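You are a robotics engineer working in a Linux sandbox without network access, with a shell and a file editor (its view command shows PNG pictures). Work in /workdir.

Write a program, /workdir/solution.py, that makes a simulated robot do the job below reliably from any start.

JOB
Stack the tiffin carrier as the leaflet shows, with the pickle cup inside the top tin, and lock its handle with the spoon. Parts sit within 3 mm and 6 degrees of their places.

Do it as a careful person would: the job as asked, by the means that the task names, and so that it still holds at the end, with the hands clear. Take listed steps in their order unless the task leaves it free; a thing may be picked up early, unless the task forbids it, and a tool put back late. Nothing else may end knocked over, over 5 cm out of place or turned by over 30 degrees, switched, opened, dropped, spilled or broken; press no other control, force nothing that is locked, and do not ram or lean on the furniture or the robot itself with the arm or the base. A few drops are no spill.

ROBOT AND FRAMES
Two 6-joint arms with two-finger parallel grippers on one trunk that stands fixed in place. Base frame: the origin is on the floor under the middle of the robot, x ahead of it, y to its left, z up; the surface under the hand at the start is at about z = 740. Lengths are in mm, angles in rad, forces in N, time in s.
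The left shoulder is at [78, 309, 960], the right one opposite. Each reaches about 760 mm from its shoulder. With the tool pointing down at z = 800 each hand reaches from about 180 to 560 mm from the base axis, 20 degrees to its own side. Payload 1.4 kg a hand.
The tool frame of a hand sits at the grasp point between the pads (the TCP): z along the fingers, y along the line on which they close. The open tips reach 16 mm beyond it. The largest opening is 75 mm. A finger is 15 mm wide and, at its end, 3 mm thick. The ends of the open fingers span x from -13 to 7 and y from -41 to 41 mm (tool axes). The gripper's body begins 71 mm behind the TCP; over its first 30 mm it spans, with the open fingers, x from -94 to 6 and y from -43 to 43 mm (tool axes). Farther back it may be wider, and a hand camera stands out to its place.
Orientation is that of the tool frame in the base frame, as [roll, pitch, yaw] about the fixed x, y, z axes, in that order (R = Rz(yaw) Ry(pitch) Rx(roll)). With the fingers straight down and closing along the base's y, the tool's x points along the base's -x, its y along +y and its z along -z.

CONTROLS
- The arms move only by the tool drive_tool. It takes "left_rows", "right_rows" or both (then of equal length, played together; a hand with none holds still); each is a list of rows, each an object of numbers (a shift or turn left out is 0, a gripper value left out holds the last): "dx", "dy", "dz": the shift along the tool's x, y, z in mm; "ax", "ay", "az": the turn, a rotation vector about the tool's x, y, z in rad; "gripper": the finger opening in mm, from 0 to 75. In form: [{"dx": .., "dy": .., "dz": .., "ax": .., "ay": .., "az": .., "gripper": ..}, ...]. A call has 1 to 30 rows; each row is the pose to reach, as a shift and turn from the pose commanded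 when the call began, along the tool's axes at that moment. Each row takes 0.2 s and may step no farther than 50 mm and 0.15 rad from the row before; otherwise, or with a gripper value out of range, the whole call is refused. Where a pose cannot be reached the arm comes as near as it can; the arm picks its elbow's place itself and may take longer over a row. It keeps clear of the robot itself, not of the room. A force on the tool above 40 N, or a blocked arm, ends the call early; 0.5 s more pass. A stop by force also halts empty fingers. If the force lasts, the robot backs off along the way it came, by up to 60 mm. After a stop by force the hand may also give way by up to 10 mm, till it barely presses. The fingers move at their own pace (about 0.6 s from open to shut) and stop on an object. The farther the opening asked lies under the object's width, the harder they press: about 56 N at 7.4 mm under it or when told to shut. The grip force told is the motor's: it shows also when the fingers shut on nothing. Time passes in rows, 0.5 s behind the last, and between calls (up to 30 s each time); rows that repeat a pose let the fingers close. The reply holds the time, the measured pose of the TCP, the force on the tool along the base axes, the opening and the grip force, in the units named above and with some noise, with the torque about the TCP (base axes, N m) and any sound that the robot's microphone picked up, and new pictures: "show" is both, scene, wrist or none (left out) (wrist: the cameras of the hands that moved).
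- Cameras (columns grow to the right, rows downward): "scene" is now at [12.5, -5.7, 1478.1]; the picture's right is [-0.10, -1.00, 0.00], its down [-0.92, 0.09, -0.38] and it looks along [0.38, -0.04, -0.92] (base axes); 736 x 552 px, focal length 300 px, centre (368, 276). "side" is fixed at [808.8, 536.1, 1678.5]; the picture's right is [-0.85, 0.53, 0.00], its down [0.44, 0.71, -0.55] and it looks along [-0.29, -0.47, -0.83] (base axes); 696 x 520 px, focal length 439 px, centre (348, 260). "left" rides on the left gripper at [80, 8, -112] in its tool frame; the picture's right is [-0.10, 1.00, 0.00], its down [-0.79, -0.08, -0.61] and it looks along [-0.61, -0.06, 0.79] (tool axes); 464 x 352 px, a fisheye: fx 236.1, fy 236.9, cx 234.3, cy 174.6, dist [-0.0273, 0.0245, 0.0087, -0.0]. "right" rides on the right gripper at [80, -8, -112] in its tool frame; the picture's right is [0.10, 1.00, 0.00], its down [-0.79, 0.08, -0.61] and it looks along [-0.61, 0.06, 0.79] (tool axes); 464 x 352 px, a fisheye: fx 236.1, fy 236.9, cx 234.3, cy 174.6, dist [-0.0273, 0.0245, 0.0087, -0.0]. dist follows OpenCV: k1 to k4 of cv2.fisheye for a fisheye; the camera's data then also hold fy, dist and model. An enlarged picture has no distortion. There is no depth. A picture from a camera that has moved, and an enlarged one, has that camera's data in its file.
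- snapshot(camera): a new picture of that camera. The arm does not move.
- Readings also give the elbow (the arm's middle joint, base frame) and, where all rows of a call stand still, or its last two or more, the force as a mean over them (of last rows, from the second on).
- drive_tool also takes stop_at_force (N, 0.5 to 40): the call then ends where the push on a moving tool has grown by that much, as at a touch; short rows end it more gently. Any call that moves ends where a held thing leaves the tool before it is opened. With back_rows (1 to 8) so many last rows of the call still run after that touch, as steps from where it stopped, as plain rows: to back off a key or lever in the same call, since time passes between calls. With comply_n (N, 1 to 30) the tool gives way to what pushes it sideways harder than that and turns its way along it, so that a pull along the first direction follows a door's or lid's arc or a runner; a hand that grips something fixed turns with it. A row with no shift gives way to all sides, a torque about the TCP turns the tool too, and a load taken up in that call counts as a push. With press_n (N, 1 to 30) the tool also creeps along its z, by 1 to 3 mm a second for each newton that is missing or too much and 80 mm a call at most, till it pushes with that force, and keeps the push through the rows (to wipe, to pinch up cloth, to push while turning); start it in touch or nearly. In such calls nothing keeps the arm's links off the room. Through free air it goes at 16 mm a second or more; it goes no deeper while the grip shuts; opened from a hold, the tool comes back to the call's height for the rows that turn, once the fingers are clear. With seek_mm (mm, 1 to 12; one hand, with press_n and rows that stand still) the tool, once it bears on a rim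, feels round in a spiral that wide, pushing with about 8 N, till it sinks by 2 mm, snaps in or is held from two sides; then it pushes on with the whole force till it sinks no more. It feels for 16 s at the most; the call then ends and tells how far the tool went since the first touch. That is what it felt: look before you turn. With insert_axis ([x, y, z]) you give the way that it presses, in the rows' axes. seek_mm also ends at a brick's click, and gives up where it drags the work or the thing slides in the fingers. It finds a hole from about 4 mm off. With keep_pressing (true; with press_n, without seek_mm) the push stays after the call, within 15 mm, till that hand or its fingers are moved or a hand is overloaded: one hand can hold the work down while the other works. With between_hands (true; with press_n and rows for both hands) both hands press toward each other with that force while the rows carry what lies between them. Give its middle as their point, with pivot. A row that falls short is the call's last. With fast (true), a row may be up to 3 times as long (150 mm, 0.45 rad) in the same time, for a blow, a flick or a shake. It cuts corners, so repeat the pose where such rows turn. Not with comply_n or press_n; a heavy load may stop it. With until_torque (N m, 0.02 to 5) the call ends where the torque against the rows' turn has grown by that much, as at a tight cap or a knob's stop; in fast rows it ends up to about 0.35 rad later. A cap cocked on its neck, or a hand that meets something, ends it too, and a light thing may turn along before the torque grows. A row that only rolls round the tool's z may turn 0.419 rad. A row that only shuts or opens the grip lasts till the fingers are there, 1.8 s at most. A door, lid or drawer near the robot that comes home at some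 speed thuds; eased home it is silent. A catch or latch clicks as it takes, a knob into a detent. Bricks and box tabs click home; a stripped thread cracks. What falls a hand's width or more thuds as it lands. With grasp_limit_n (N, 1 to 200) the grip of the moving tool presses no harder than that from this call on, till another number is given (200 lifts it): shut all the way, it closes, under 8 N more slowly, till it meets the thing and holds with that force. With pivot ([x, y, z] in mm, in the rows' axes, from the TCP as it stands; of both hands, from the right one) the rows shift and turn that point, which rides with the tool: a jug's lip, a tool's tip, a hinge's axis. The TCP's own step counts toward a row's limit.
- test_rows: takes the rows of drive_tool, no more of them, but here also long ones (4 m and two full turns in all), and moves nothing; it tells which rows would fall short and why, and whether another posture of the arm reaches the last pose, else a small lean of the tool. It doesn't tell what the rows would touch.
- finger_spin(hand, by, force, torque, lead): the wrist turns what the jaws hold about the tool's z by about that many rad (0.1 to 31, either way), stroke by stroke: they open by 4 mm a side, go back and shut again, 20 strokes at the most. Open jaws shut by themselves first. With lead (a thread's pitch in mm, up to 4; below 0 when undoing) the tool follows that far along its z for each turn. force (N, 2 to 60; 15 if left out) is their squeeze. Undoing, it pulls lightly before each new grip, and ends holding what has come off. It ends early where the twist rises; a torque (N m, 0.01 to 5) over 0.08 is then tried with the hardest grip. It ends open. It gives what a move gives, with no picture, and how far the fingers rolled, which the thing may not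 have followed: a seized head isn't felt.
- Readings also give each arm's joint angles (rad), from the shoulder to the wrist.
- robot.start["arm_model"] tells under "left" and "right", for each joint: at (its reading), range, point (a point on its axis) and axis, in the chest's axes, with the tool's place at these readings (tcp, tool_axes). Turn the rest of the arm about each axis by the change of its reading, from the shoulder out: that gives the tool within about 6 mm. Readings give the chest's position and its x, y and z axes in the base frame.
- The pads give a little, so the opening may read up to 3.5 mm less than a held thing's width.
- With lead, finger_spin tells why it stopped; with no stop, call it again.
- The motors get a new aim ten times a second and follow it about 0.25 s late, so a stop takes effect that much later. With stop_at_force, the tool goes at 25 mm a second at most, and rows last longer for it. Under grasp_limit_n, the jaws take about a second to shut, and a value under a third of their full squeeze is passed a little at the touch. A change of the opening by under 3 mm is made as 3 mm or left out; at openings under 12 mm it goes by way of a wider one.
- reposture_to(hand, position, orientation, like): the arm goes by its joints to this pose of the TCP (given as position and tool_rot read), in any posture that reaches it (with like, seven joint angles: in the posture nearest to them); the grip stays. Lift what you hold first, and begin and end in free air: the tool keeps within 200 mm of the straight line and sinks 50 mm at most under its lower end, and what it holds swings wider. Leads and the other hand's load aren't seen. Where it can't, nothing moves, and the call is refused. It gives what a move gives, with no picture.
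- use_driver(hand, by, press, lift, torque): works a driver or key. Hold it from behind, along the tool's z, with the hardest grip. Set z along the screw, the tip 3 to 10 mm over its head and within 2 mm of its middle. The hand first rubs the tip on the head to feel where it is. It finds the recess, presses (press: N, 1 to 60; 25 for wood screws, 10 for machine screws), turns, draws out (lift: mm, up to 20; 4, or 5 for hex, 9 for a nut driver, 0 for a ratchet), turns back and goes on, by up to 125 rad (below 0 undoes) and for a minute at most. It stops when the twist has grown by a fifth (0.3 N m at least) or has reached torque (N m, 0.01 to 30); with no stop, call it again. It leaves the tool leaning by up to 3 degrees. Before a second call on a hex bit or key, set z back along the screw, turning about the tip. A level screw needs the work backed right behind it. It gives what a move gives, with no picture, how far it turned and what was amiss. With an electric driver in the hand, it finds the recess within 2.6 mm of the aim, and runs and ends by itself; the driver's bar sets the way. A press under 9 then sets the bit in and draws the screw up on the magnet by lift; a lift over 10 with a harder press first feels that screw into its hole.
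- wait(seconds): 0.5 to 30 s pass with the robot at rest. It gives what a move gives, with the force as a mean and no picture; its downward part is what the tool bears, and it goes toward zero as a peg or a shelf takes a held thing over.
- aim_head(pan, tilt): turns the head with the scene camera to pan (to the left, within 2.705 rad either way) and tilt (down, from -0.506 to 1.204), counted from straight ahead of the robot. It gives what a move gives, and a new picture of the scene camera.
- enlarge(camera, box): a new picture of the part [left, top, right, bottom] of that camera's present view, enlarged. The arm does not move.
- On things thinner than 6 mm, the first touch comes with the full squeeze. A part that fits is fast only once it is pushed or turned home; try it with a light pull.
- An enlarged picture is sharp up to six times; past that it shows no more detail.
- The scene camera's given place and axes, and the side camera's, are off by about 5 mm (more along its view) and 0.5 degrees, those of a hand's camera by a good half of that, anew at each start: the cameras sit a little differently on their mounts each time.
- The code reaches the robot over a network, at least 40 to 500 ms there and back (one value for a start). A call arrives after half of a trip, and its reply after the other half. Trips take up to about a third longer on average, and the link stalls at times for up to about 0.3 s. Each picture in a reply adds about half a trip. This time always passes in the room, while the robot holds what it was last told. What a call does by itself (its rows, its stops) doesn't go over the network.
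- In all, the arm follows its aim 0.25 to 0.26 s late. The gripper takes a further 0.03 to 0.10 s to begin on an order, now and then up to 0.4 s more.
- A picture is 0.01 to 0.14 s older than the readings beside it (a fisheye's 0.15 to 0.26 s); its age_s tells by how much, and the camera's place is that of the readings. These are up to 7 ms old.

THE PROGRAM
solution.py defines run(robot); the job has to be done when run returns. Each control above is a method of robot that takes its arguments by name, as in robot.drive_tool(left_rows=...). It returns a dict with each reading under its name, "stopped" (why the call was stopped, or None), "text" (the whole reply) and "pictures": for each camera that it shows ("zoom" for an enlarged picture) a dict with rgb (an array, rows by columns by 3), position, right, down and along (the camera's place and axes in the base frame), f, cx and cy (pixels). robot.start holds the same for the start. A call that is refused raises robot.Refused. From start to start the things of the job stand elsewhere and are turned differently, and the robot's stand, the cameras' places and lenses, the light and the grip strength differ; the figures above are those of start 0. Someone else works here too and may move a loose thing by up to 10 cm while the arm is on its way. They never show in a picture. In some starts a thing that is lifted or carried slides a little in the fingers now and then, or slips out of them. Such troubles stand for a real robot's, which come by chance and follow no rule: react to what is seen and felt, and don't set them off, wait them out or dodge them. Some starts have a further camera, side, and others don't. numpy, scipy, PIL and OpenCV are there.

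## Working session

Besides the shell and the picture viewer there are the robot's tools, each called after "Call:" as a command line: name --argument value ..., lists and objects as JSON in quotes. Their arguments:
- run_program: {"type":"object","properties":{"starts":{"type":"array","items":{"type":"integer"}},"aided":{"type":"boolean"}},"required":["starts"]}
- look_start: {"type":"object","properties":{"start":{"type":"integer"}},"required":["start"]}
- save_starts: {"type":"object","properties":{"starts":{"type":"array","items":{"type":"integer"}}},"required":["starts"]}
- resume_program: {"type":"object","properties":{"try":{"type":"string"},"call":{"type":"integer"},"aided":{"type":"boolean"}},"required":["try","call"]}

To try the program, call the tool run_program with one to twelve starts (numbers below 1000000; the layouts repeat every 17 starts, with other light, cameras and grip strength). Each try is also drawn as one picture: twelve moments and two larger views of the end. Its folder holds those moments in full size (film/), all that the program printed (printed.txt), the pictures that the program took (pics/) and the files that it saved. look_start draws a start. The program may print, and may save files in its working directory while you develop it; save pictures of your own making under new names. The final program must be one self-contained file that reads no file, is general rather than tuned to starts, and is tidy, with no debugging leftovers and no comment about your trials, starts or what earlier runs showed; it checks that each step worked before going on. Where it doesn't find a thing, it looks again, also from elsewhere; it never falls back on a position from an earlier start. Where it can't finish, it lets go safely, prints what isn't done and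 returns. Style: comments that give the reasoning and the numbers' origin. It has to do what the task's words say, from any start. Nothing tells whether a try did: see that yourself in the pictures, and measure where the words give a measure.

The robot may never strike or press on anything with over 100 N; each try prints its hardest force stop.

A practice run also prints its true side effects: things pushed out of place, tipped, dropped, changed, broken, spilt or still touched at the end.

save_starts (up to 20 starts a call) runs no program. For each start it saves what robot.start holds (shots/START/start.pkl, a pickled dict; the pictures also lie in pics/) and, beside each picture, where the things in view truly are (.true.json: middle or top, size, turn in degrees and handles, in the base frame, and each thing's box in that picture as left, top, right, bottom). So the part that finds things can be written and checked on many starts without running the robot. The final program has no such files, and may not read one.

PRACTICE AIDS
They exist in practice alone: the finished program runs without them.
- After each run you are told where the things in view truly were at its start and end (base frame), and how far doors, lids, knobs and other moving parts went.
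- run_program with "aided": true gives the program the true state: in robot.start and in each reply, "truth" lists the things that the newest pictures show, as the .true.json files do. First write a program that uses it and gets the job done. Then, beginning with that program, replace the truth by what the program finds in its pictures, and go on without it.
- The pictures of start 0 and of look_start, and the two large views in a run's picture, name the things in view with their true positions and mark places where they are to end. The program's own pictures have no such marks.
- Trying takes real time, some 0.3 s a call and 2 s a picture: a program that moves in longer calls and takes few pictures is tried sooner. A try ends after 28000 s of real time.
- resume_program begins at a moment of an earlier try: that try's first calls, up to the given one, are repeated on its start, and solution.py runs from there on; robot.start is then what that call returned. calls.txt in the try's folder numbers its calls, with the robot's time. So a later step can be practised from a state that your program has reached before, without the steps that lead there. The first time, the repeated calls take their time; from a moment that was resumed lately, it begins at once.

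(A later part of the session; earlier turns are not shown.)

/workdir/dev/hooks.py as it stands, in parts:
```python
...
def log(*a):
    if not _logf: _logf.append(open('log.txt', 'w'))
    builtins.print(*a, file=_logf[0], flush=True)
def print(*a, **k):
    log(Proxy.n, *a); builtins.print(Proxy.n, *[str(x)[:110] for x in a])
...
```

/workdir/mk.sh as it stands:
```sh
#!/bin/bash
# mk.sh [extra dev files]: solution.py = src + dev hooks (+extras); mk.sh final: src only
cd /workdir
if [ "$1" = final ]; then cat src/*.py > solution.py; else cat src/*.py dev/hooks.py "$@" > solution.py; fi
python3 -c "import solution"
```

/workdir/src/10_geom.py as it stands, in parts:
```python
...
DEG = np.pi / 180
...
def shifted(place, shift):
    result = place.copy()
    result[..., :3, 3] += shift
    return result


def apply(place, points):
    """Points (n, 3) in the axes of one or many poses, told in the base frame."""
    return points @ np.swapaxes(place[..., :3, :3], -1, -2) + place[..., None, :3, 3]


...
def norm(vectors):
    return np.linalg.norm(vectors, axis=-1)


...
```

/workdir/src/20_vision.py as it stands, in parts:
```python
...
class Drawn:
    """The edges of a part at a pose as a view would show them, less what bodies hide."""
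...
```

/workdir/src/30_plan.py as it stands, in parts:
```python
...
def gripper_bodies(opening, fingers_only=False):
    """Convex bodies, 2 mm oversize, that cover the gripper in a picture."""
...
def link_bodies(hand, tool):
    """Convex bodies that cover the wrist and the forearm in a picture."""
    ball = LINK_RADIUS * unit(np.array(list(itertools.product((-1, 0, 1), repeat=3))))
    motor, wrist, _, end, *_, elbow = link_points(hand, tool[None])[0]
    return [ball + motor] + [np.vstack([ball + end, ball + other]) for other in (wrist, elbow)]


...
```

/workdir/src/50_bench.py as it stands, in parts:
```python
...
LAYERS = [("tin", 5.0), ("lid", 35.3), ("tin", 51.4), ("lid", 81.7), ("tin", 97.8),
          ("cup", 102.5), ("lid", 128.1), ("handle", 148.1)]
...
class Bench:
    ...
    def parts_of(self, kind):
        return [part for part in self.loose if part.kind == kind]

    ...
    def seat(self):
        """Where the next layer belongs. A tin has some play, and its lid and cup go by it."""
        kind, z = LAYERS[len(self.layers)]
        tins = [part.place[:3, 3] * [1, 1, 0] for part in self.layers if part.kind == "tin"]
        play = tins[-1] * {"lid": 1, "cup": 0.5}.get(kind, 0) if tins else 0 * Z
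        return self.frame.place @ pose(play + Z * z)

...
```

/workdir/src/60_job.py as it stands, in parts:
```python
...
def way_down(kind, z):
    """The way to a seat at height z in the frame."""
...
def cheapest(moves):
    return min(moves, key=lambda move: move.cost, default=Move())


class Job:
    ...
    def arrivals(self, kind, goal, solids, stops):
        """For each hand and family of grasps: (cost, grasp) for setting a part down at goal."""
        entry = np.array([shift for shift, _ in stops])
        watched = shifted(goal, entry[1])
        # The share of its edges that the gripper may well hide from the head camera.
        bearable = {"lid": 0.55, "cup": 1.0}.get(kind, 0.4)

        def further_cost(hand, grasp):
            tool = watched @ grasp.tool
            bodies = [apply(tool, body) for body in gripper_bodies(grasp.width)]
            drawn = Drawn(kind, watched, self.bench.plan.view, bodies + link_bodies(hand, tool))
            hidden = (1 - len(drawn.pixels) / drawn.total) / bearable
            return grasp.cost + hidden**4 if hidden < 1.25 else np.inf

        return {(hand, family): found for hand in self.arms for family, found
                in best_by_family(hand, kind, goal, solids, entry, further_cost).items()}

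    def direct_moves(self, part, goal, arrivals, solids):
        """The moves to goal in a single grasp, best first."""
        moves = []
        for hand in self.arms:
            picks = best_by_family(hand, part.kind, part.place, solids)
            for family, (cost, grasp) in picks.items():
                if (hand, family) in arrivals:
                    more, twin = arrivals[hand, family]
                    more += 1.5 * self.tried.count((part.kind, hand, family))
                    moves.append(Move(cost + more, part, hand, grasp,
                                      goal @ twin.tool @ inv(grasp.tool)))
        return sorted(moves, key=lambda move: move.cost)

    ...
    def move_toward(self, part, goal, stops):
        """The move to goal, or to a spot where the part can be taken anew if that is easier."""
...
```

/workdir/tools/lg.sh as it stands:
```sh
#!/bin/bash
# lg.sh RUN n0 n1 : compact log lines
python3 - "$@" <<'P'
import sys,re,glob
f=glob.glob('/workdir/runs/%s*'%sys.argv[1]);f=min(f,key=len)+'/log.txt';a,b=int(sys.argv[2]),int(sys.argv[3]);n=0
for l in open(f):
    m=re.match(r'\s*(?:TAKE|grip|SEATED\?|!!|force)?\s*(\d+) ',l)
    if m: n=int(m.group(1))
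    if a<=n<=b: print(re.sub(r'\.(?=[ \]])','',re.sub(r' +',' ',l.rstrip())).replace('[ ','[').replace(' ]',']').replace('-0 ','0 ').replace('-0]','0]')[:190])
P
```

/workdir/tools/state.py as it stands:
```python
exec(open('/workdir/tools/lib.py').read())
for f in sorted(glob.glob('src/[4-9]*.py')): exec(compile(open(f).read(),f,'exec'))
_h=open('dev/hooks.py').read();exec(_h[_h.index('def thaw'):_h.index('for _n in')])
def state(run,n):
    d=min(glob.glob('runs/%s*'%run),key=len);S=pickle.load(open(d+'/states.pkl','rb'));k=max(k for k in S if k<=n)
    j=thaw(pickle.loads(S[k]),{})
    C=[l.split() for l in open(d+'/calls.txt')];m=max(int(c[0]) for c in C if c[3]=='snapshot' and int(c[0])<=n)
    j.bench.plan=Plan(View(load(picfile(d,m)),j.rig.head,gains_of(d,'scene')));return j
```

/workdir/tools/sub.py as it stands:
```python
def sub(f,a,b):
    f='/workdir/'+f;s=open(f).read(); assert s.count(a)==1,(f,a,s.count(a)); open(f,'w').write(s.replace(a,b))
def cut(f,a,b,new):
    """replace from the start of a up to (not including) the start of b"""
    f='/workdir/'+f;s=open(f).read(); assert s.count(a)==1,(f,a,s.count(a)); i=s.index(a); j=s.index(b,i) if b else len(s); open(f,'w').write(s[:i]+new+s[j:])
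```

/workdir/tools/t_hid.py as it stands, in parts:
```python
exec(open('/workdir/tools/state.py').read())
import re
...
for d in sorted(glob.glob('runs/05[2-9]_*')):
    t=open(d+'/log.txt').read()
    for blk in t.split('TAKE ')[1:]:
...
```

```bash
cd /workdir; cat > tools/t_hid2.py <<'E'
exec(open('/workdir/tools/state.py').read())
import re
src=open('src/60_job.py').read()
V={'A':src,'C':src.replace('grasp.cost + hidden**4 if','grasp.cost + hidden ** (8 if kind == "lid" else 4) if')}
J={}
for k,s in V.items():
    g=dict(globals()); exec(s,g); J[k]=g
for d in sorted(glob.glob('runs/'+sys.argv[1])):
    t=open(d+'/log.txt').read(); seen=set()
    for m in re.finditer(r'TAKE (\d+) t=\S+ lid \w+ \[(.*?)\] -> \[(.*?)\]',t):
        z=round(float(m[3].split()[-1]))
        if z<760 or z in seen: continue
        seen.add(z); j=state(d[5:],int(m[1])); b=j.bench; j.tried=[]
        if LAYERS[len(b.layers)][0]!='lid': continue
        P=np.array(m[2].split(),float); part=min(b.parts_of('lid'),key=lambda p:norm(p.place[:3,3]-P)); out=[]
        for k,g in J.items():
            j.__class__=g['Job']; seat=b.seat(); stops=way_down(*LAYERS[len(b.layers)])
            mv=cheapest(j.move_toward(p,seat,stops) for p in b.parts_of('lid'))
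            vis=0
            if mv.stacking:
                w=shifted(mv.goal,mv.stops[1][0]); tool=w@mv.grasp.tool
                dr=Drawn('lid',w,b.plan.view,[apply(tool,x) for x in gripper_bodies(mv.grasp.width)]+link_bodies(mv.hand,tool)); vis=len(dr.pixels)/dr.total
            out.append('%s %2d vis %.2f c%.1f'%(mv.hand[0],round(mv.grasp.lean/DEG),vis,mv.cost))
        print(d[5:],z,' | '.join(out),'*' if out[0][:13]!=out[1][:13] else '',flush=True)
E
(python3 tools/t_hid2.py '055_*' > /tmp/a.txt & python3 tools/t_hid2.py '056_*' > /tmp/b.txt; wait) ; cat /tmp/a.txt /tmp/b.txt | wc -l; cat /tmp/a.txt /tmp/b.txt | awk '$6<0.40 || $NF=="*"'
```

```text
72
055_start197 775 l 20 vis 0.35 c3.3 | l 20 vis 0.43 c3.7 *
055_start200 775 l 20 vis 0.34 c3.5 | l 20 vis 0.37 c4.8 *
055_start200 822 r 30 vis 0.31 c4.3 | r 20 vis 0.44 c5.8 *
055_start201 775 r 20 vis 0.34 c3.7 | l 20 vis 0.41 c4.6 *
055_start201 822 l 30 vis 0.34 c3.9 | r 20 vis 0.41 c4.1 *
055_start202 775 r 20 vis 0.36 c3.2 | r 20 vis 0.40 c3.8 *
055_start203 775 r 20 vis 0.35 c3.4 | r 10 vis 0.42 c3.8 *
055_start204 775 r 30 vis 0.34 c3.7 | l 20 vis 0.41 c4.7 *
055_start204 822 r 30 vis 0.34 c3.9 | r 30 vis 0.38 c5.1 *
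055_start205 775 l 20 vis 0.35 c3.5 | l 20 vis 0.44 c4.6 *
055_start206 775 l 20 vis 0.34 c3.5 | l 20 vis 0.38 c4.0 *
055_start207 775 r 20 vis 0.35 c3.3 | r 10 vis 0.45 c4.1 *
055_start207 868 l 30 vis 0.49 c3.4 | l 20 vis 0.52 c3.1 *
055_start208 775 r 10 vis 0.35 c3.4 | r 10 vis 0.43 c3.6 *
055_start213 775 r 10 vis 0.37 c3.2 | r 10 vis 0.44 c3.8 *
055_start213 822 l 20 vis 0.38 c3.7 | l 20 vis 0.38 c4.1 
055_start214 775 r 20 vis 0.34 c3.4 | r 10 vis 0.44 c4.1 *
056_start209 775 r 20 vis 0.35 c3.4 | l 20 vis 0.41 c4.4 *
056_start210 775 r 30 vis 0.29 c4.1 | r 20 vis 0.38 c6.2 *
056_start210 822 r 30 vis 0.31 c4.4 | r 30 vis 0.35 c6.9 *
056_start211 775 l 20 vis 0.34 c3.7 | l 20 vis 0.42 c5.0 *
056_start211 822 r 30 vis 0.34 c3.9 | r 20 vis 0.41 c4.3 *
056_start212 775 r 10 vis 0.40 c3.4 | r 10 vis 0.42 c3.6 *
056_start215 775 r 20 vis 0.35 c3.4 | r 10 vis 0.42 c4.0 *
056_start215 822 r 20 vis 0.38 c2.9 | r 20 vis 0.38 c3.3 
056_start216 775 r 20 vis 0.33 c3.3 | r 10 vis 0.43 c4.2 *
056_start217 775 r 20 vis 0.39 c3.5 | r 10 vis 0.43 c3.5 *
056_start218 775 l 30 vis 0.34 c3.8 | r 20 vis 0.42 c4.5 *
056_start218 822 r 30 vis 0.33 c4.0 | r 20 vis 0.42 c4.6 *
056_start219 775 r 20 vis 0.36 c3.4 | r 20 vis 0.41 c4.1 *
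056_start220 775 r 20 vis 0.35 c3.1 | r 10 vis 0.44 c4.2 *
056_start221 775 l 30 vis 0.35 c3.7 | l 20 vis 0.40 c4.6 *
056_start221 822 r 30 vis 0.34 c4.1 | r 30 vis 0.38 c5.6 *
056_start222 775 l 20 vis 0.35 c3.3 | r 10 vis 0.38 c4.6 *
```

```bash
cd /workdir; cat > /tmp/p.py <<'E'
exec(open('/workdir/tools/sub.py').read())
sub('src/60_job.py','{"lid": 0.55, "cup": 1.0}','{"lid": 0.52, "cup": 1.0}')
sub('src/60_job.py','more += 1.5 * self.tried.count','more += 2.5 * self.tried.count')
E
python3 /tmp/p.py; ./mk.sh; sed -i "s/^V=.*/V={'A':src.replace('\"lid\": 0.52','\"lid\": 0.55'),'C':src}/" tools/t_hid2.py; (python3 tools/t_hid2.py '055_*' > /tmp/a.txt & python3 tools/t_hid2.py '056_*' > /tmp/b.txt; wait) ; cat /tmp/a.txt /tmp/b.txt | awk '$NF=="*"'; tools/lg.sh 056_start216 470 514 | grep -v "spoon_in_posts\|in hand\|frame" | cut -c1-110 | tail -22
```

```text
055_start197 775 l 20 vis 0.35 c3.3 | l 20 vis 0.43 c3.8 *
055_start200 775 l 20 vis 0.34 c3.5 | l 20 vis 0.37 c4.4 *
055_start200 822 r 30 vis 0.31 c4.3 | r 30 vis 0.34 c5.4 *
055_start201 775 r 20 vis 0.34 c3.7 | l 20 vis 0.41 c4.3 *
055_start201 822 l 30 vis 0.34 c3.9 | r 20 vis 0.41 c4.2 *
055_start204 775 r 30 vis 0.34 c3.7 | l 20 vis 0.41 c4.6 *
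055_start204 822 r 30 vis 0.34 c3.9 | r 30 vis 0.38 c4.6 *
055_start205 775 l 20 vis 0.35 c3.5 | l 20 vis 0.37 c4.2 *
055_start206 775 l 20 vis 0.34 c3.5 | l 20 vis 0.38 c3.9 *
055_start207 775 r 20 vis 0.35 c3.3 | r 10 vis 0.36 c4.1 *
055_start207 868 l 30 vis 0.49 c3.4 | l 20 vis 0.52 c3.5 *
055_start214 775 r 20 vis 0.34 c3.4 | l 20 vis 0.38 c4.3 *
056_start210 775 r 30 vis 0.29 c4.1 | r 20 vis 0.38 c5.7 *
056_start210 822 r 30 vis 0.31 c4.4 | r 20 vis 0.44 c8.6 *
056_start211 775 l 20 vis 0.34 c3.7 | r 20 vis 0.40 c4.5 *
056_start211 822 r 30 vis 0.34 c3.9 | r 20 vis 0.41 c4.3 *
056_start215 775 r 20 vis 0.35 c3.4 | r 10 vis 0.40 c3.8 *
056_start216 775 r 20 vis 0.33 c3.3 | r 10 vis 0.37 c4.0 *
056_start217 775 r 20 vis 0.39 c3.5 | r 10 vis 0.43 c3.8 *
056_start218 775 l 30 vis 0.34 c3.8 | r 20 vis 0.42 c4.3 *
056_start218 822 r 30 vis 0.33 c4.0 | r 20 vis 0.42 c4.6 *
056_start219 775 r 20 vis 0.36 c3.4 | r 20 vis 0.41 c4.0 *
056_start221 775 l 30 vis 0.35 c3.7 | l 20 vis 0.40 c4.5 *
056_start221 822 r 30 vis 0.34 c4.1 | r 30 vis 0.37 c4.9 *
056_start222 775 l 20 vis 0.35 c3.3 | r 10 vis 0.38 c4.3 *
 tip [-51.8 1.9 2] bowl [127 -0.2 -4.9] rot [2.9 2.2 -0.7] shown 80
 483 watch spoon 0.76/0.24 [357.8 -49.7 897.9] t3.4 y-95 d[2.2 -0.2 -0.1] r[0 -0.1 1.6] F[-2 -3 0]
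 484 stereo spoon 0.79/0.30 [356.7 -49.5 899.8] t3.3 y-96 d[-1.1 0.2 1.8] r[-1.7 0.2 -1.1] F[-2 -3 0]
 tip [-70.7 1 0.8] bowl [108.3 2 2.6] rot [3.3 -0.6 0.3] shown 75
 489 watch spoon 0.75/0.24 [352.6 -48.3 898.2] t2.9 y-98 d[-2.3 1 0.1] r[-0.1 0 -1.4] F[-1 -1 -1]
 490 stereo spoon 0.78/0.28 [353.7 -48.5 896.4] t3.4 y-97 d[1.1 -0.2 -1.8] r[1.6 -0.2 1] F[-1 -1 -1]
 tip [-71.4 -0.4 1.3] bowl [107.5 -2.1 -4] rot [3.1 1.7 -0.6] shown 70
 495 watch spoon 0.75/0.24 [354.6 -49.1 898.1] t3.0 y-96 d[-1 -0.5 0.2] r[-0.3 0 0.2] F[2 1 0]
 496 stereo spoon 0.81/0.31 [355.7 -48.9 896.3] t3.0 y-96 d[1.1 0.2 -1.8] r[-0.6 0.1 -0.3] F[2 1 0]
 tip [-71.2 0.3 -2.3] bowl [107.8 0.3 -1.3] rot [3.1 -0.3 0] shown 70
 498 watch spoon 0.78/0.25 [357 -48.2 897.5] t3.4 y-95 d[1.5 0.3 -0.2] r[0.3 -0.1 1.9] F[0 0 0]
 499 stereo spoon 0.64/0.23 [355.4 -48.1 900] t3.2 y-95 d[-1.7 0.1 2.6] r[-1.4 0.1 -0.9] F[0 0 0]
 tip [-71.9 -1.5 1.7] bowl [107.1 1.1 2.3] rot [3.3 -0.2 0.8] shown 70
 501 watch spoon 0.78/0.25 [353 -48.7 899.2] t2.9 y-98 d[-1.8 -0.1 0.1] r[-0.1 0 -1.4] F[1 1 0]
 502 stereo spoon 0.81/0.30 [354.7 -48.8 896.2] t3.1 y-97 d[1.7 0 -3] r[0.8 -0.1 0.5] F[1 1 0]
 tip [-71.2 1.1 0.2] bowl [107.7 -1.2 -3.4] rot [3 1.1 -0.8] shown 69
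 507 watch spoon 0.72/0.23 [355.8 -50.5 897.6] t3.1 y-94 d[1.7 -0.8 -0.2] r[0.3 -0.1 2.1] F[-1 0 -1]
 508 stereo spoon 0.64/0.23 [355 -50.2 899.1] t3.3 y-95 d[-0.9 0.3 1.4] r[-2.2 0.2 -1.4] F[-1 0 -1]
 tip [-69.8 -1.6 -1.3] bowl [109.2 0.9 2.9] rot [3.2 -1.3 0.8] shown 75
508 Trying again: the spoon doesn't line up with its place
 grip 510 42 -> 41.9 shift [-5.3 -1.1 1.8] skew [3.2 -3.2 -1.5] sag [0.8 -3.5 -2.6 -0.2 -2.5 -2.1] F [0.7 -0.2
TAKE 514 t=888 spoon right [354.9 -52.3 901.9] -> [358.3 -20.2 898.1] lean 30 cost 0.0 0
```

Call:
run_program --starts '[210,223,224,225,226,227,228,229,230,231,234,236]'

```text
start 210: the program ran to its end; ended at 1328 s after 749 calls; force stops 0; side effects: none; picture: runs/057_start210/film.png
truly, at the start (base frame, mm): tiffin frame middle [423.0, -32.0, 829.0], turned 78.0 degrees; tiffin tin middle [474.0, 192.0, 764.0], turned -100.0 degrees; tin lid middle [333.0, 181.0, 750.0], turned -94.0 degrees; tiffin tin middle [544.0, -266.0, 764.0], turned 83.0 degrees; tin lid middle [401.0, -226.0, 750.0], turned -80.0 degrees; tiffin tin middle [432.0, 379.0, 764.0], turned -48.0 degrees; tin lid middle [348.0, -405.0, 750.0], turned -61.0 degrees; pickle cup middle [570.0, -124.0, 752.0], turned 121.0 degrees; carrying handle middle [295.0, -47.0, 763.0], turned -98.0 degrees; locking spoon middle [196.0, 1.0, 761.0], turned -105.0 degrees; spoon rest middle [198.0, 6.0, 752.0], turned -105.0 degrees
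truly, at the end (base frame, mm): tiffin frame middle [350.0, 95.0, 829.0], turned 106.0 degrees; tiffin tin middle [351.0, 96.0, 815.0], turned 106.0 degrees; tin lid middle [352.0, 95.0, 879.0], turned -89.0 degrees; tiffin tin middle [351.0, 95.0, 862.0], turned 106.0 degrees; tin lid middle [350.0, 96.0, 785.0], turned -125.0 degrees; tiffin tin middle [350.0, 95.0, 769.0], turned -75.0 degrees; tin lid middle [351.0, 97.0, 832.0], turned 67.0 degrees; pickle cup middle [350.0, 95.0, 854.0], turned 143.0 degrees; carrying handle middle [350.0, 95.0, 912.0], turned -75.0 degrees; locking spoon middle [355.0, 76.0, 896.0], turned -74.0 degrees
han@51 lid@80 fra@117 tin@156 ok lid@209 ok tin@253 ok lid@310 ok tin@359 ok cup@410 ok lid@456 ok han@502 ok spo@552 spo@618 spo@682 spo@717 cpu 146

start 223: the program ran to its end; ended at 976 s after 597 calls; force stops 0; side effects: none; picture: runs/057_start223/film.png
truly, at the start (base frame, mm): tiffin frame middle [471.0, 187.0, 829.0], turned 94.0 degrees; tiffin tin middle [488.0, 340.0, 764.0], turned -166.0 degrees; tin lid middle [285.0, 404.0, 750.0], turned -176.0 degrees; tiffin tin middle [490.0, -44.0, 764.0], turned 91.0 degrees; tin lid middle [317.0, -123.0, 750.0], turned 77.0 degrees; tiffin tin middle [351.0, 601.0, 764.0], turned -117.0 degrees; tin lid middle [477.0, -307.0, 750.0], turned -63.0 degrees; pickle cup middle [479.0, 509.0, 752.0], turned -89.0 degrees; carrying handle middle [334.0, 115.0, 763.0], turned -89.0 degrees; locking spoon middle [261.0, 136.0, 761.0], turned -90.0 degrees; spoon rest middle [262.0, 141.0, 752.0], turned -90.0 degrees
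truly, at the end (base frame, mm): tiffin frame middle [368.0, 9.0, 829.0], turned 90.0 degrees; tiffin tin middle [369.0, 8.0, 815.0], turned 90.0 degrees; tin lid middle [369.0, 8.0, 785.0], turned -105.0 degrees; tiffin tin middle [369.0, 9.0, 862.0], turned 90.0 degrees; tin lid middle [369.0, 8.0, 832.0], turned 38.0 degrees; tiffin tin middle [369.0, 8.0, 769.0], turned 90.0 degrees; tin lid middle [369.0, 10.0, 878.0], turned -52.0 degrees; pickle cup middle [369.0, 10.0, 854.0], turned 170.0 degrees; carrying handle middle [369.0, 9.0, 911.0], turned -90.0 degrees; locking spoon middle [367.0, -11.0, 896.0], turned -90.0 degrees; spoon rest middle [262.0, 141.0, 752.0], turned -90.0 degrees
59 Trying again: the handle isn't where it was
tin@27 han@56 han@66 fra@92 tin@120 ok lid@161 ok tin@194 ok lid@233 ok tin@270 ok cup@311 ok lid@354 ok han@392 ok spo@433 spo@497 spo@550 spo@574 cpu 92

start 224: the program ran to its end; ended at 922 s after 552 calls; force stops 0; side effects: none; picture: runs/057_start224/film.png
truly, at the start (base frame, mm): tiffin frame middle [517.0, 80.0, 829.0], turned 7.0 degrees; tiffin tin middle [523.0, 293.0, 764.0], turned -115.0 degrees; tin lid middle [345.0, 227.0, 750.0], turned 165.0 degrees; tiffin tin middle [655.0, -92.0, 764.0], turned 170.0 degrees; tin lid middle [423.0, -92.0, 750.0], turned 45.0 degrees; tiffin tin middle [466.0, 494.0, 764.0], turned 69.0 degrees; tin lid middle [422.0, -283.0, 750.0], turned 75.0 degrees; pickle cup middle [293.0, 452.0, 752.0], turned -162.0 degrees; carrying handle middle [335.0, 70.0, 763.0], turned -90.0 degrees; locking spoon middle [244.0, 38.0, 761.0], turned -95.0 degrees; spoon rest middle [245.0, 43.0, 752.0], turned -95.0 degrees
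truly, at the end (base frame, mm): tiffin frame middle [371.0, 4.0, 829.0], turned 89.0 degrees; tiffin tin middle [372.0, 3.0, 769.0], turned 89.0 degrees; tin lid middle [371.0, 4.0, 878.0], turned 54.0 degrees; tiffin tin middle [372.0, 3.0, 862.0], turned -91.0 degrees; tin lid middle [372.0, 3.0, 832.0], turned 154.0 degrees; tiffin tin middle [372.0, 3.0, 815.0], turned -91.0 degrees; tin lid middle [372.0, 4.0, 785.0], turned 84.0 degrees; pickle cup middle [372.0, 3.0, 854.0], turned 166.0 degrees; carrying handle middle [372.0, 5.0, 911.0], turned 89.0 degrees; locking spoon middle [370.0, -15.0, 896.0], turned -92.0 degrees
han@27 lid@53 fra@81 tin@114 ok lid@154 ok tin@192 ok lid@234 ok tin@271 ok cup@306 ok lid@338 ok han@376 ok spo@419 spo@476 spo@524 cpu 79

start 225: the program ran to its end; ended at 1066 s after 576 calls; force stops 0; side effects: none; picture: runs/057_start225/film.png
truly, at the start (base frame, mm): tiffin frame middle [403.0, -30.0, 829.0], turned -91.0 degrees; tiffin tin middle [526.0, 140.0, 764.0], turned -22.0 degrees; tin lid middle [299.0, 211.0, 750.0], turned 63.0 degrees; tiffin tin middle [464.0, -195.0, 764.0], turned 39.0 degrees; tin lid middle [240.0, -286.0, 750.0], turned -7.0 degrees; tiffin tin middle [422.0, 417.0, 764.0], turned -93.0 degrees; tin lid middle [437.0, -481.0, 750.0], turned 137.0 degrees; pickle cup middle [516.0, 279.0, 752.0], turned -77.0 degrees; carrying handle middle [274.0, -59.0, 763.0], turned -86.0 degrees; locking spoon middle [198.0, -99.0, 761.0], turned -88.0 degrees; spoon rest middle [198.0, -94.0, 752.0], turned -88.0 degrees
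truly, at the end (base frame, mm): tiffin frame middle [354.0, 2.0, 829.0], turned -89.0 degrees; tiffin tin middle [355.0, 1.0, 815.0], turned -90.0 degrees; tin lid middle [354.0, 1.0, 878.0], turned 92.0 degrees; tiffin tin middle [354.0, 1.0, 862.0], turned 90.0 degrees; tin lid middle [355.0, 1.0, 832.0], turned -7.0 degrees; tiffin tin middle [355.0, 3.0, 769.0], turned 91.0 degrees; tin lid middle [355.0, 2.0, 785.0], turned 178.0 degrees; pickle cup middle [355.0, 2.0, 854.0], turned -148.0 degrees; carrying handle middle [354.0, 3.0, 911.0], turned 90.0 degrees; locking spoon middle [353.0, -18.0, 896.0], turned -90.0 degrees
238 Trying again: the lid isn't where it was
han@24 fra@66 tin@97 ok lid@146 ok tin@184 ok lid@235 lid@245 ok tin@290 ok cup@329 ok lid@370 ok han@411 ok spo@456 spo@526 cpu 78

start 226: the program ran to its end; ended at 1083 s after 633 calls; force stops 0; side effects: none; picture: runs/057_start226/film.png
truly, at the start (base frame, mm): tiffin frame middle [522.0, 108.0, 829.0], turned -101.0 degrees; tiffin tin middle [587.0, 333.0, 764.0], turned 153.0 degrees; tin lid middle [420.0, 285.0, 750.0], turned -90.0 degrees; tiffin tin middle [684.0, -93.0, 764.0], turned 90.0 degrees; tin lid middle [485.0, -57.0, 750.0], turned -151.0 degrees; tiffin tin middle [566.0, 505.0, 764.0], turned -86.0 degrees; tin lid middle [401.0, -255.0, 750.0], turned 44.0 degrees; pickle cup middle [317.0, 375.0, 752.0], turned 167.0 degrees; carrying handle middle [392.0, 121.0, 763.0], turned 81.0 degrees; locking spoon middle [292.0, 59.0, 761.0], turned -93.0 degrees; spoon rest middle [293.0, 64.0, 752.0], turned -93.0 degrees
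truly, at the end (base frame, mm): tiffin frame middle [401.0, 2.0, 829.0], turned -92.0 degrees; tiffin tin middle [402.0, 2.0, 815.0], turned 88.0 degrees; tin lid middle [403.0, 1.0, 785.0], turned -152.0 degrees; tiffin tin middle [402.0, 2.0, 862.0], turned 88.0 degrees; tin lid middle [402.0, 2.0, 878.0], turned -133.0 degrees; tiffin tin middle [402.0, 1.0, 769.0], turned 88.0 degrees; tin lid middle [402.0, 1.0, 832.0], turned 102.0 degrees; pickle cup middle [403.0, 3.0, 854.0], turned 6.0 degrees; carrying handle middle [402.0, 3.0, 911.0], turned -92.0 degrees; locking spoon middle [400.0, -18.0, 896.0], turned -92.0 degrees
27 Trying again: the lid isn't where it was
lid@24 lid@34 han@59 fra@90 tin@125 ok lid@172 ok tin@217 ok lid@256 ok tin@290 tin@313 ok cup@355 ok lid@404 ok han@445 ok spo@513 spo@578 cpu 102

start 227: the program ran to its end; ended at 547 s after 268 calls; force stops 0; side effects: none; picture: runs/057_start227/film.png
truly, at the start (base frame, mm): tiffin frame middle [423.0, -32.0, 829.0], turned 78.0 degrees; tiffin tin middle [474.0, 192.0, 764.0], turned -100.0 degrees; tin lid middle [333.0, 181.0, 750.0], turned -94.0 degrees; tiffin tin middle [544.0, -266.0, 764.0], turned 83.0 degrees; tin lid middle [401.0, -226.0, 750.0], turned -80.0 degrees; tiffin tin middle [432.0, 379.0, 764.0], turned -48.0 degrees; tin lid middle [348.0, -405.0, 750.0], turned -61.0 degrees; pickle cup middle [570.0, -124.0, 752.0], turned 121.0 degrees; carrying handle middle [295.0, -47.0, 763.0], turned -98.0 degrees; locking spoon middle [196.0, 1.0, 761.0], turned -105.0 degrees; spoon rest middle [198.0, 6.0, 752.0], turned -105.0 degrees
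truly, at the end (base frame, mm): tiffin frame middle [434.0, -24.0, 829.0], turned 80.0 degrees; tiffin tin middle [417.0, 93.0, 781.0], turned 60.0 degrees; tin lid middle [303.0, 219.0, 750.0], turned -72.0 degrees; tiffin tin middle [433.0, -26.0, 769.0], turned -101.0 degrees; tin lid middle [434.0, -25.0, 785.0], turned -110.0 degrees; tiffin tin middle [434.0, -24.0, 815.0], turned -101.0 degrees; tin lid middle [434.0, -24.0, 832.0], turned -31.0 degrees; pickle cup middle [570.0, -124.0, 752.0], turned 121.0 degrees; carrying handle middle [519.0, -430.0, 763.0], turned 149.0 degrees; locking spoon middle [196.0, 1.0, 761.0], turned -105.0 degrees
257 Trying again: the tin isn't seen in the hand
258 Trying again: no free way for the left arm
259 Trying again: no free way for the left arm
260 Trying again: no free way for the left arm
261 Trying again: no free way for the left arm
262 Trying again: no free way for the left arm
268 Not done, as no free way for the left arm. Still to go on: tin, cup, lid, handle, spoon.
han@27 fra@57 tin@90 ok lid@130 ok tin@170 ok lid@203 ok tin@241 cpu 61

start 228: the program ran to its end; ended at 860 s after 514 calls; force stops 0; side effects: none; picture: runs/057_start228/film.png
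truly, at the start (base frame, mm): tiffin frame middle [567.0, 101.0, 829.0], turned -84.0 degrees; tiffin tin middle [529.0, 279.0, 764.0], turned -52.0 degrees; tin lid middle [334.0, 223.0, 750.0], turned -98.0 degrees; tiffin tin middle [556.0, -68.0, 764.0], turned 23.0 degrees; tin lid middle [313.0, -231.0, 750.0], turned -114.0 degrees; tiffin tin middle [514.0, 496.0, 764.0], turned 77.0 degrees; tin lid middle [554.0, -297.0, 750.0], turned 24.0 degrees; pickle cup middle [311.0, 400.0, 752.0], turned 30.0 degrees; carrying handle middle [413.0, 97.0, 763.0], turned -178.0 degrees; locking spoon middle [293.0, 0.0, 761.0], turned -80.0 degrees; spoon rest middle [293.0, 5.0, 752.0], turned -80.0 degrees
truly, at the end (base frame, mm): tiffin frame middle [408.0, -3.0, 829.0], turned -93.0 degrees; tiffin tin middle [409.0, -3.0, 862.0], turned -93.0 degrees; tin lid middle [409.0, -3.0, 832.0], turned -30.0 degrees; tiffin tin middle [409.0, -1.0, 769.0], turned 87.0 degrees; tin lid middle [409.0, -1.0, 785.0], turned 164.0 degrees; tiffin tin middle [409.0, -2.0, 815.0], turned -93.0 degrees; tin lid middle [409.0, -3.0, 878.0], turned 71.0 degrees; pickle cup middle [408.0, -3.0, 854.0], turned 6.0 degrees; carrying handle middle [409.0, -2.0, 911.0], turned 87.0 degrees; locking spoon middle [406.0, -21.0, 896.0], turned -93.0 degrees
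han@24 fra@54 tin@93 ok lid@134 ok tin@170 ok lid@210 ok tin@245 ok cup@281 ok lid@315 ok han@352 ok spo@394 spo@463 cpu 80

start 229: the program ran to its end; ended at 1085 s after 667 calls; force stops 0; side effects: none; picture: runs/057_start229/film.png
truly, at the start (base frame, mm): tiffin frame middle [434.0, 162.0, 829.0], turned 177.0 degrees; tiffin tin middle [532.0, 370.0, 764.0], turned -74.0 degrees; tin lid middle [354.0, 348.0, 750.0], turned 49.0 degrees; tiffin tin middle [540.0, -25.0, 764.0], turned 90.0 degrees; tin lid middle [305.0, 3.0, 750.0], turned -83.0 degrees; tiffin tin middle [513.0, 593.0, 764.0], turned 115.0 degrees; tin lid middle [466.0, -208.0, 750.0], turned 125.0 degrees; pickle cup middle [342.0, 532.0, 752.0], turned -148.0 degrees; carrying handle middle [285.0, 165.0, 763.0], turned -116.0 degrees; locking spoon middle [181.0, 210.0, 761.0], turned -90.0 degrees; spoon rest middle [181.0, 215.0, 752.0], turned -90.0 degrees
truly, at the end (base frame, mm): tiffin frame middle [360.0, -11.0, 829.0], turned -97.0 degrees; tiffin tin middle [360.0, -12.0, 769.0], turned 83.0 degrees; tin lid middle [361.0, -13.0, 878.0], turned -88.0 degrees; tiffin tin middle [361.0, -12.0, 862.0], turned 83.0 degrees; tin lid middle [360.0, -12.0, 785.0], turned -59.0 degrees; tiffin tin middle [359.0, -12.0, 815.0], turned -98.0 degrees; tin lid middle [359.0, -12.0, 832.0], turned -162.0 degrees; pickle cup middle [360.0, -11.0, 854.0], turned 136.0 degrees; carrying handle middle [360.0, -10.0, 911.0], turned -98.0 degrees; locking spoon middle [356.0, -30.0, 896.0], turned -97.0 degrees; spoon rest middle [181.0, 214.0, 752.0], turned -90.0 degrees
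229 Trying again: the tin doesn't line up with its place
lid@52 fra@80 tin@110 ok lid@156 ok tin@199 tin@251 ok lid@294 ok tin@334 ok cup@378 ok lid@413 ok han@452 ok spo@513 spo@591 spo@644 cpu 128

start 230: the program ran to its end; ended at 1151 s after 695 calls; force stops 0; side effects: none; picture: runs/057_start230/film.png
truly, at the start (base frame, mm): tiffin frame middle [399.0, 119.0, 829.0], turned -96.0 degrees; tiffin tin middle [462.0, 293.0, 764.0], turned -53.0 degrees; tin lid middle [234.0, 314.0, 750.0], turned 11.0 degrees; tiffin tin middle [645.0, 57.0, 764.0], turned -18.0 degrees; tin lid middle [341.0, -62.0, 750.0], turned -128.0 degrees; tiffin tin middle [416.0, 520.0, 764.0], turned -148.0 degrees; tin lid middle [633.0, -158.0, 750.0], turned 180.0 degrees; pickle cup middle [253.0, 439.0, 752.0], turned 28.0 degrees; carrying handle middle [281.0, 127.0, 763.0], turned -90.0 degrees; locking spoon middle [209.0, 99.0, 761.0], turned -94.0 degrees; spoon rest middle [210.0, 104.0, 752.0], turned -94.0 degrees
truly, at the end (base frame, mm): tiffin frame middle [352.0, -24.0, 829.0], turned -96.0 degrees; tiffin tin middle [353.0, -25.0, 815.0], turned -96.0 degrees; tin lid middle [353.0, -25.0, 832.0], turned -73.0 degrees; tiffin tin middle [353.0, -24.0, 862.0], turned -96.0 degrees; tin lid middle [353.0, -24.0, 785.0], turned -144.0 degrees; tiffin tin middle [352.0, -24.0, 769.0], turned 84.0 degrees; tin lid middle [353.0, -23.0, 878.0], turned -86.0 degrees; pickle cup middle [352.0, -23.0, 854.0], turned -22.0 degrees; carrying handle middle [352.0, -23.0, 911.0], turned -96.0 degrees; locking spoon middle [349.0, -43.0, 896.0], turned -97.0 degrees; spoon rest middle [210.0, 104.0, 752.0], turned -94.0 degrees
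92 Trying again: the left arm was stopped: stopped in row 7 (left hand): the held thing left the tool; the commanded pose is no
199 Trying again: the left arm was stopped: stopped in row 6 (left hand): the held thing left the tool; the commanded pose is no
250 Trying again: the lid isn't where it was
314 Trying again: the tin has slipped out
lid@24 fra@48 tin@82 tin@101 ok lid@146 ok tin@189 tin@208 ok lid@247 lid@257 ok tin@295 tin@322 ok cup@374 ok lid@417 ok han@465 ok spo@515 spo@573 spo@629 spo@663 cpu 92

start 231: the program ran to its end; ended at 1051 s after 562 calls; force stops 0; side effects: none; picture: runs/057_start231/film.png
truly, at the start (base frame, mm): tiffin frame middle [404.0, 7.0, 829.0], turned -95.0 degrees; tiffin tin middle [520.0, 186.0, 764.0], turned -118.0 degrees; tin lid middle [312.0, 173.0, 750.0], turned -92.0 degrees; tiffin tin middle [586.0, -75.0, 764.0], turned 104.0 degrees; tin lid middle [340.0, -147.0, 750.0], turned -79.0 degrees; tiffin tin middle [366.0, 466.0, 764.0], turned -42.0 degrees; tin lid middle [364.0, -316.0, 750.0], turned 48.0 degrees; pickle cup middle [316.0, 278.0, 752.0], turned -176.0 degrees; carrying handle middle [285.0, 20.0, 763.0], turned -90.0 degrees; locking spoon middle [194.0, -52.0, 761.0], turned -75.0 degrees; spoon rest middle [193.0, -47.0, 752.0], turned -75.0 degrees
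truly, at the end (base frame, mm): tiffin frame middle [364.0, -2.0, 829.0], turned -93.0 degrees; tiffin tin middle [365.0, -2.0, 815.0], turned 87.0 degrees; tin lid middle [365.0, -2.0, 878.0], turned -45.0 degrees; tiffin tin middle [365.0, -2.0, 862.0], turned -93.0 degrees; tin lid middle [366.0, -2.0, 785.0], turned -32.0 degrees; tiffin tin middle [365.0, -3.0, 769.0], turned -93.0 degrees; tin lid middle [366.0, -2.0, 832.0], turned -154.0 degrees; pickle cup middle [365.0, -3.0, 854.0], turned -167.0 degrees; carrying handle middle [365.0, -1.0, 911.0], turned -93.0 degrees; locking spoon middle [362.0, -22.0, 896.0], turned -93.0 degrees
han@26 fra@65 tin@101 ok lid@144 ok tin@183 ok lid@229 ok tin@273 ok cup@317 ok lid@351 ok han@388 ok spo@446 spo@509 cpu 80

start 234: the program ran to its end; ended at 1315 s after 703 calls; force stops 0; side effects: none; picture: runs/057_start234/film.png
truly, at the start (base frame, mm): tiffin frame middle [461.0, 11.0, 829.0], turned -72.0 degrees; tiffin tin middle [453.0, 188.0, 764.0], turned -91.0 degrees; tin lid middle [261.0, 190.0, 750.0], turned -110.0 degrees; tiffin tin middle [451.0, -160.0, 764.0], turned -169.0 degrees; tin lid middle [271.0, -287.0, 750.0], turned -78.0 degrees; tiffin tin middle [281.0, 419.0, 764.0], turned -106.0 degrees; tin lid middle [514.0, -344.0, 750.0], turned -65.0 degrees; pickle cup middle [411.0, 324.0, 752.0], turned -102.0 degrees; carrying handle middle [312.0, -90.0, 763.0], turned 107.0 degrees; locking spoon middle [188.0, 3.0, 761.0], turned -93.0 degrees; spoon rest middle [189.0, 8.0, 752.0], turned -93.0 degrees; leaflet middle [674.0, 296.0, 873.0], turned -97.0 degrees
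truly, at the end (base frame, mm): tiffin frame middle [415.0, -5.0, 829.0], turned -92.0 degrees; tiffin tin middle [416.0, -5.0, 815.0], turned -92.0 degrees; tin lid middle [415.0, -5.0, 878.0], turned -152.0 degrees; tiffin tin middle [416.0, -4.0, 769.0], turned -91.0 degrees; tin lid middle [416.0, -5.0, 832.0], turned 11.0 degrees; tiffin tin middle [415.0, -5.0, 862.0], turned 89.0 degrees; tin lid middle [416.0, -4.0, 785.0], turned -46.0 degrees; pickle cup middle [414.0, -5.0, 854.0], turned 127.0 degrees; carrying handle middle [415.0, -4.0, 911.0], turned -92.0 degrees; locking spoon middle [414.0, -23.0, 896.0], turned -92.0 degrees
han@28 fra@58 tin@88 ok lid@128 ok tin@176 tin@209 ok lid@254 ok tin@294 ok cup@336 ok lid@387 ok han@433 ok spo@501 spo@560 spo@606 spo@632 spo@665 cpu 144

start 236: the program ran to its end; ended at 1186 s after 706 calls; force stops 0; side effects: none; picture: runs/057_start236/film.png
truly, at the start (base frame, mm): tiffin frame middle [504.0, 44.0, 829.0], turned 86.0 degrees; tiffin tin middle [472.0, 220.0, 764.0], turned 95.0 degrees; tin lid middle [227.0, 248.0, 750.0], turned -89.0 degrees; tiffin tin middle [561.0, -105.0, 764.0], turned 2.0 degrees; tin lid middle [313.0, -162.0, 750.0], turned 0.0 degrees; tiffin tin middle [420.0, 388.0, 764.0], turned -32.0 degrees; tin lid middle [542.0, -285.0, 750.0], turned 19.0 degrees; pickle cup middle [292.0, 356.0, 752.0], turned -19.0 degrees; carrying handle middle [349.0, 114.0, 763.0], turned -94.0 degrees; locking spoon middle [203.0, 42.0, 761.0], turned -113.0 degrees; spoon rest middle [205.0, 47.0, 752.0], turned -113.0 degrees
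truly, at the end (base frame, mm): tiffin frame middle [388.0, -21.0, 829.0], turned 83.0 degrees; tiffin tin middle [389.0, -21.0, 815.0], turned 83.0 degrees; tin lid middle [388.0, -21.0, 878.0], turned -135.0 degrees; tiffin tin middle [389.0, -20.0, 769.0], turned 83.0 degrees; tin lid middle [389.0, -20.0, 785.0], turned -97.0 degrees; tiffin tin middle [388.0, -21.0, 862.0], turned -97.0 degrees; tin lid middle [388.0, -21.0, 832.0], turned 103.0 degrees; pickle cup middle [387.0, -20.0, 854.0], turned 175.0 degrees; carrying handle middle [388.0, -21.0, 911.0], turned -97.0 degrees; locking spoon middle [384.0, -41.0, 896.0], turned -97.0 degrees
104 Trying again: the tin isn't where it was
han@24 fra@71 tin@101 tin@111 ok lid@167 ok tin@203 tin@229 ok lid@278 ok tin@320 ok cup@356 ok lid@387 ok han@475 ok spo@518 spo@600 spo@677 cpu 117
```

```bash
cd /workdir; cp -r src bak/src_run057; tools/lg.sh 057_start227 241 268 | cut -c1-170; grep "TAKE" runs/057_start227/log.txt | cut -c1-130; ls runs/057_start227/pics | grep png | tail -8
```

```text
TAKE 241 t=460 tin left [468.1 205.6 740] -> [361.6 -30.5 837.8] lean 50 cost 9.8 [1.2 -1]
 243 sight_part tin 0.84/0.84 [473 205.4 732.9] t3.7 y79 d[4.9 -0.2 -7.1] r[1.8 3.3 -1.8] F[-2 1 0]
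 grip 247 0 -> 3.4 shift [-10.7 1.2 3.1] skew [-1.8 -3.3 1.8] sag [0.9 -3.1 0.4 -4.4 -0.2 -2.8] F [0.2 -1.9 1.8]
 in hand off [0 0 0.4] [0 0 0]
 in hand off [0 0 0.4] [0 0 0]
 251 watch tin 0.96/0.83 [361.5 -21.8 937.9] t4.2 y-91 d[-1.1 5.7 -3.8] r[-0.9 -3.9 3.4] F[-8 4 -4]
 251 watch frame 0.80/0.47 [361.3 -30.5 740] t0.2 y-94 d[0 0 0] r[0 0 0.1] F[-8 4 -4]
 256 watch tin 0.17/0.14 [384.1 -36.3 883.6] t2.4 y-97 d[14.4 7.1 0.3] r[-0.4 0 -2.1] F[-7 5 2]
 in hand off [0 0 0.4] [0 0 0]
 257 watch tin 0.28/0.24 [346.9 -55.5 883.5] t8.5 y-91 d[-22.8 -12.1 0.2] r[-5.9 2.5 3.8] F[-7 5 2]
257 Trying again: the tin isn't seen in the hand
 force 258 [-10.1 6.7 -2.1] [419.5, -65.7, 911.3]
258 Trying again: no free way for the left arm
259 Trying again: no free way for the left arm
260 Trying again: no free way for the left arm
261 Trying again: no free way for the left arm
262 Trying again: no free way for the left arm
 !! 265 stopped in row 6 (left hand): the force on the tool changed by as much as was asked; the commanded pose now lies on the row's line, as far along as the tool got [
 grip 266 22 -> 22.4 shift [-3 9.3 -0.1] skew [-0.9 -3.9 3.4] sag [-7.2 22 22 -22 22 -7.5] F [4.5 -3.1 1.4]
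268 Not done, as no free way for the left arm Still to go on: tin, cup, lid, handle, spoon.
TAKE 27 t=9 handle right [292.2 -36.5 740. ] -> [ 522. -418.  740.] lean 0 cost 1.1 across
TAKE 57 t=98 frame left [420.6 -19.6 740. ] -> [360. -30. 740.] lean 20 cost 0.3 -90
TAKE 90 t=157 tin right [ 543.5 -252.4  740. ] -> [361.3 -30.7 745. ] lean 40 cost 3.1 [1.9 1. ]
TAKE 130 t=241 lid right [ 400.5 -214.7  740. ] -> [361.1 -30.7 775.3] lean 10 cost 3.5 None
TAKE 170 t=314 tin left [423.2 392.5 740. ] -> [361.3 -31.  791.4] lean 50 cost 4.2 [ 1.4 -1. ]
TAKE 203 t=386 lid right [ 350.2 -394.   740. ] -> [361.8 -30.6 821.7] lean 20 cost 3.1 None
TAKE 241 t=460 tin left [468.1 205.6 740. ] -> [361.6 -30.5 837.8] lean 50 cost 9.8 [ 1.2 -1. ]
260_zoom.png
272_zoom.png
273_zoom.png
274_scene.png
276_zoom.png
285_zoom.png
290_zoom.png
291_zoom.png
```

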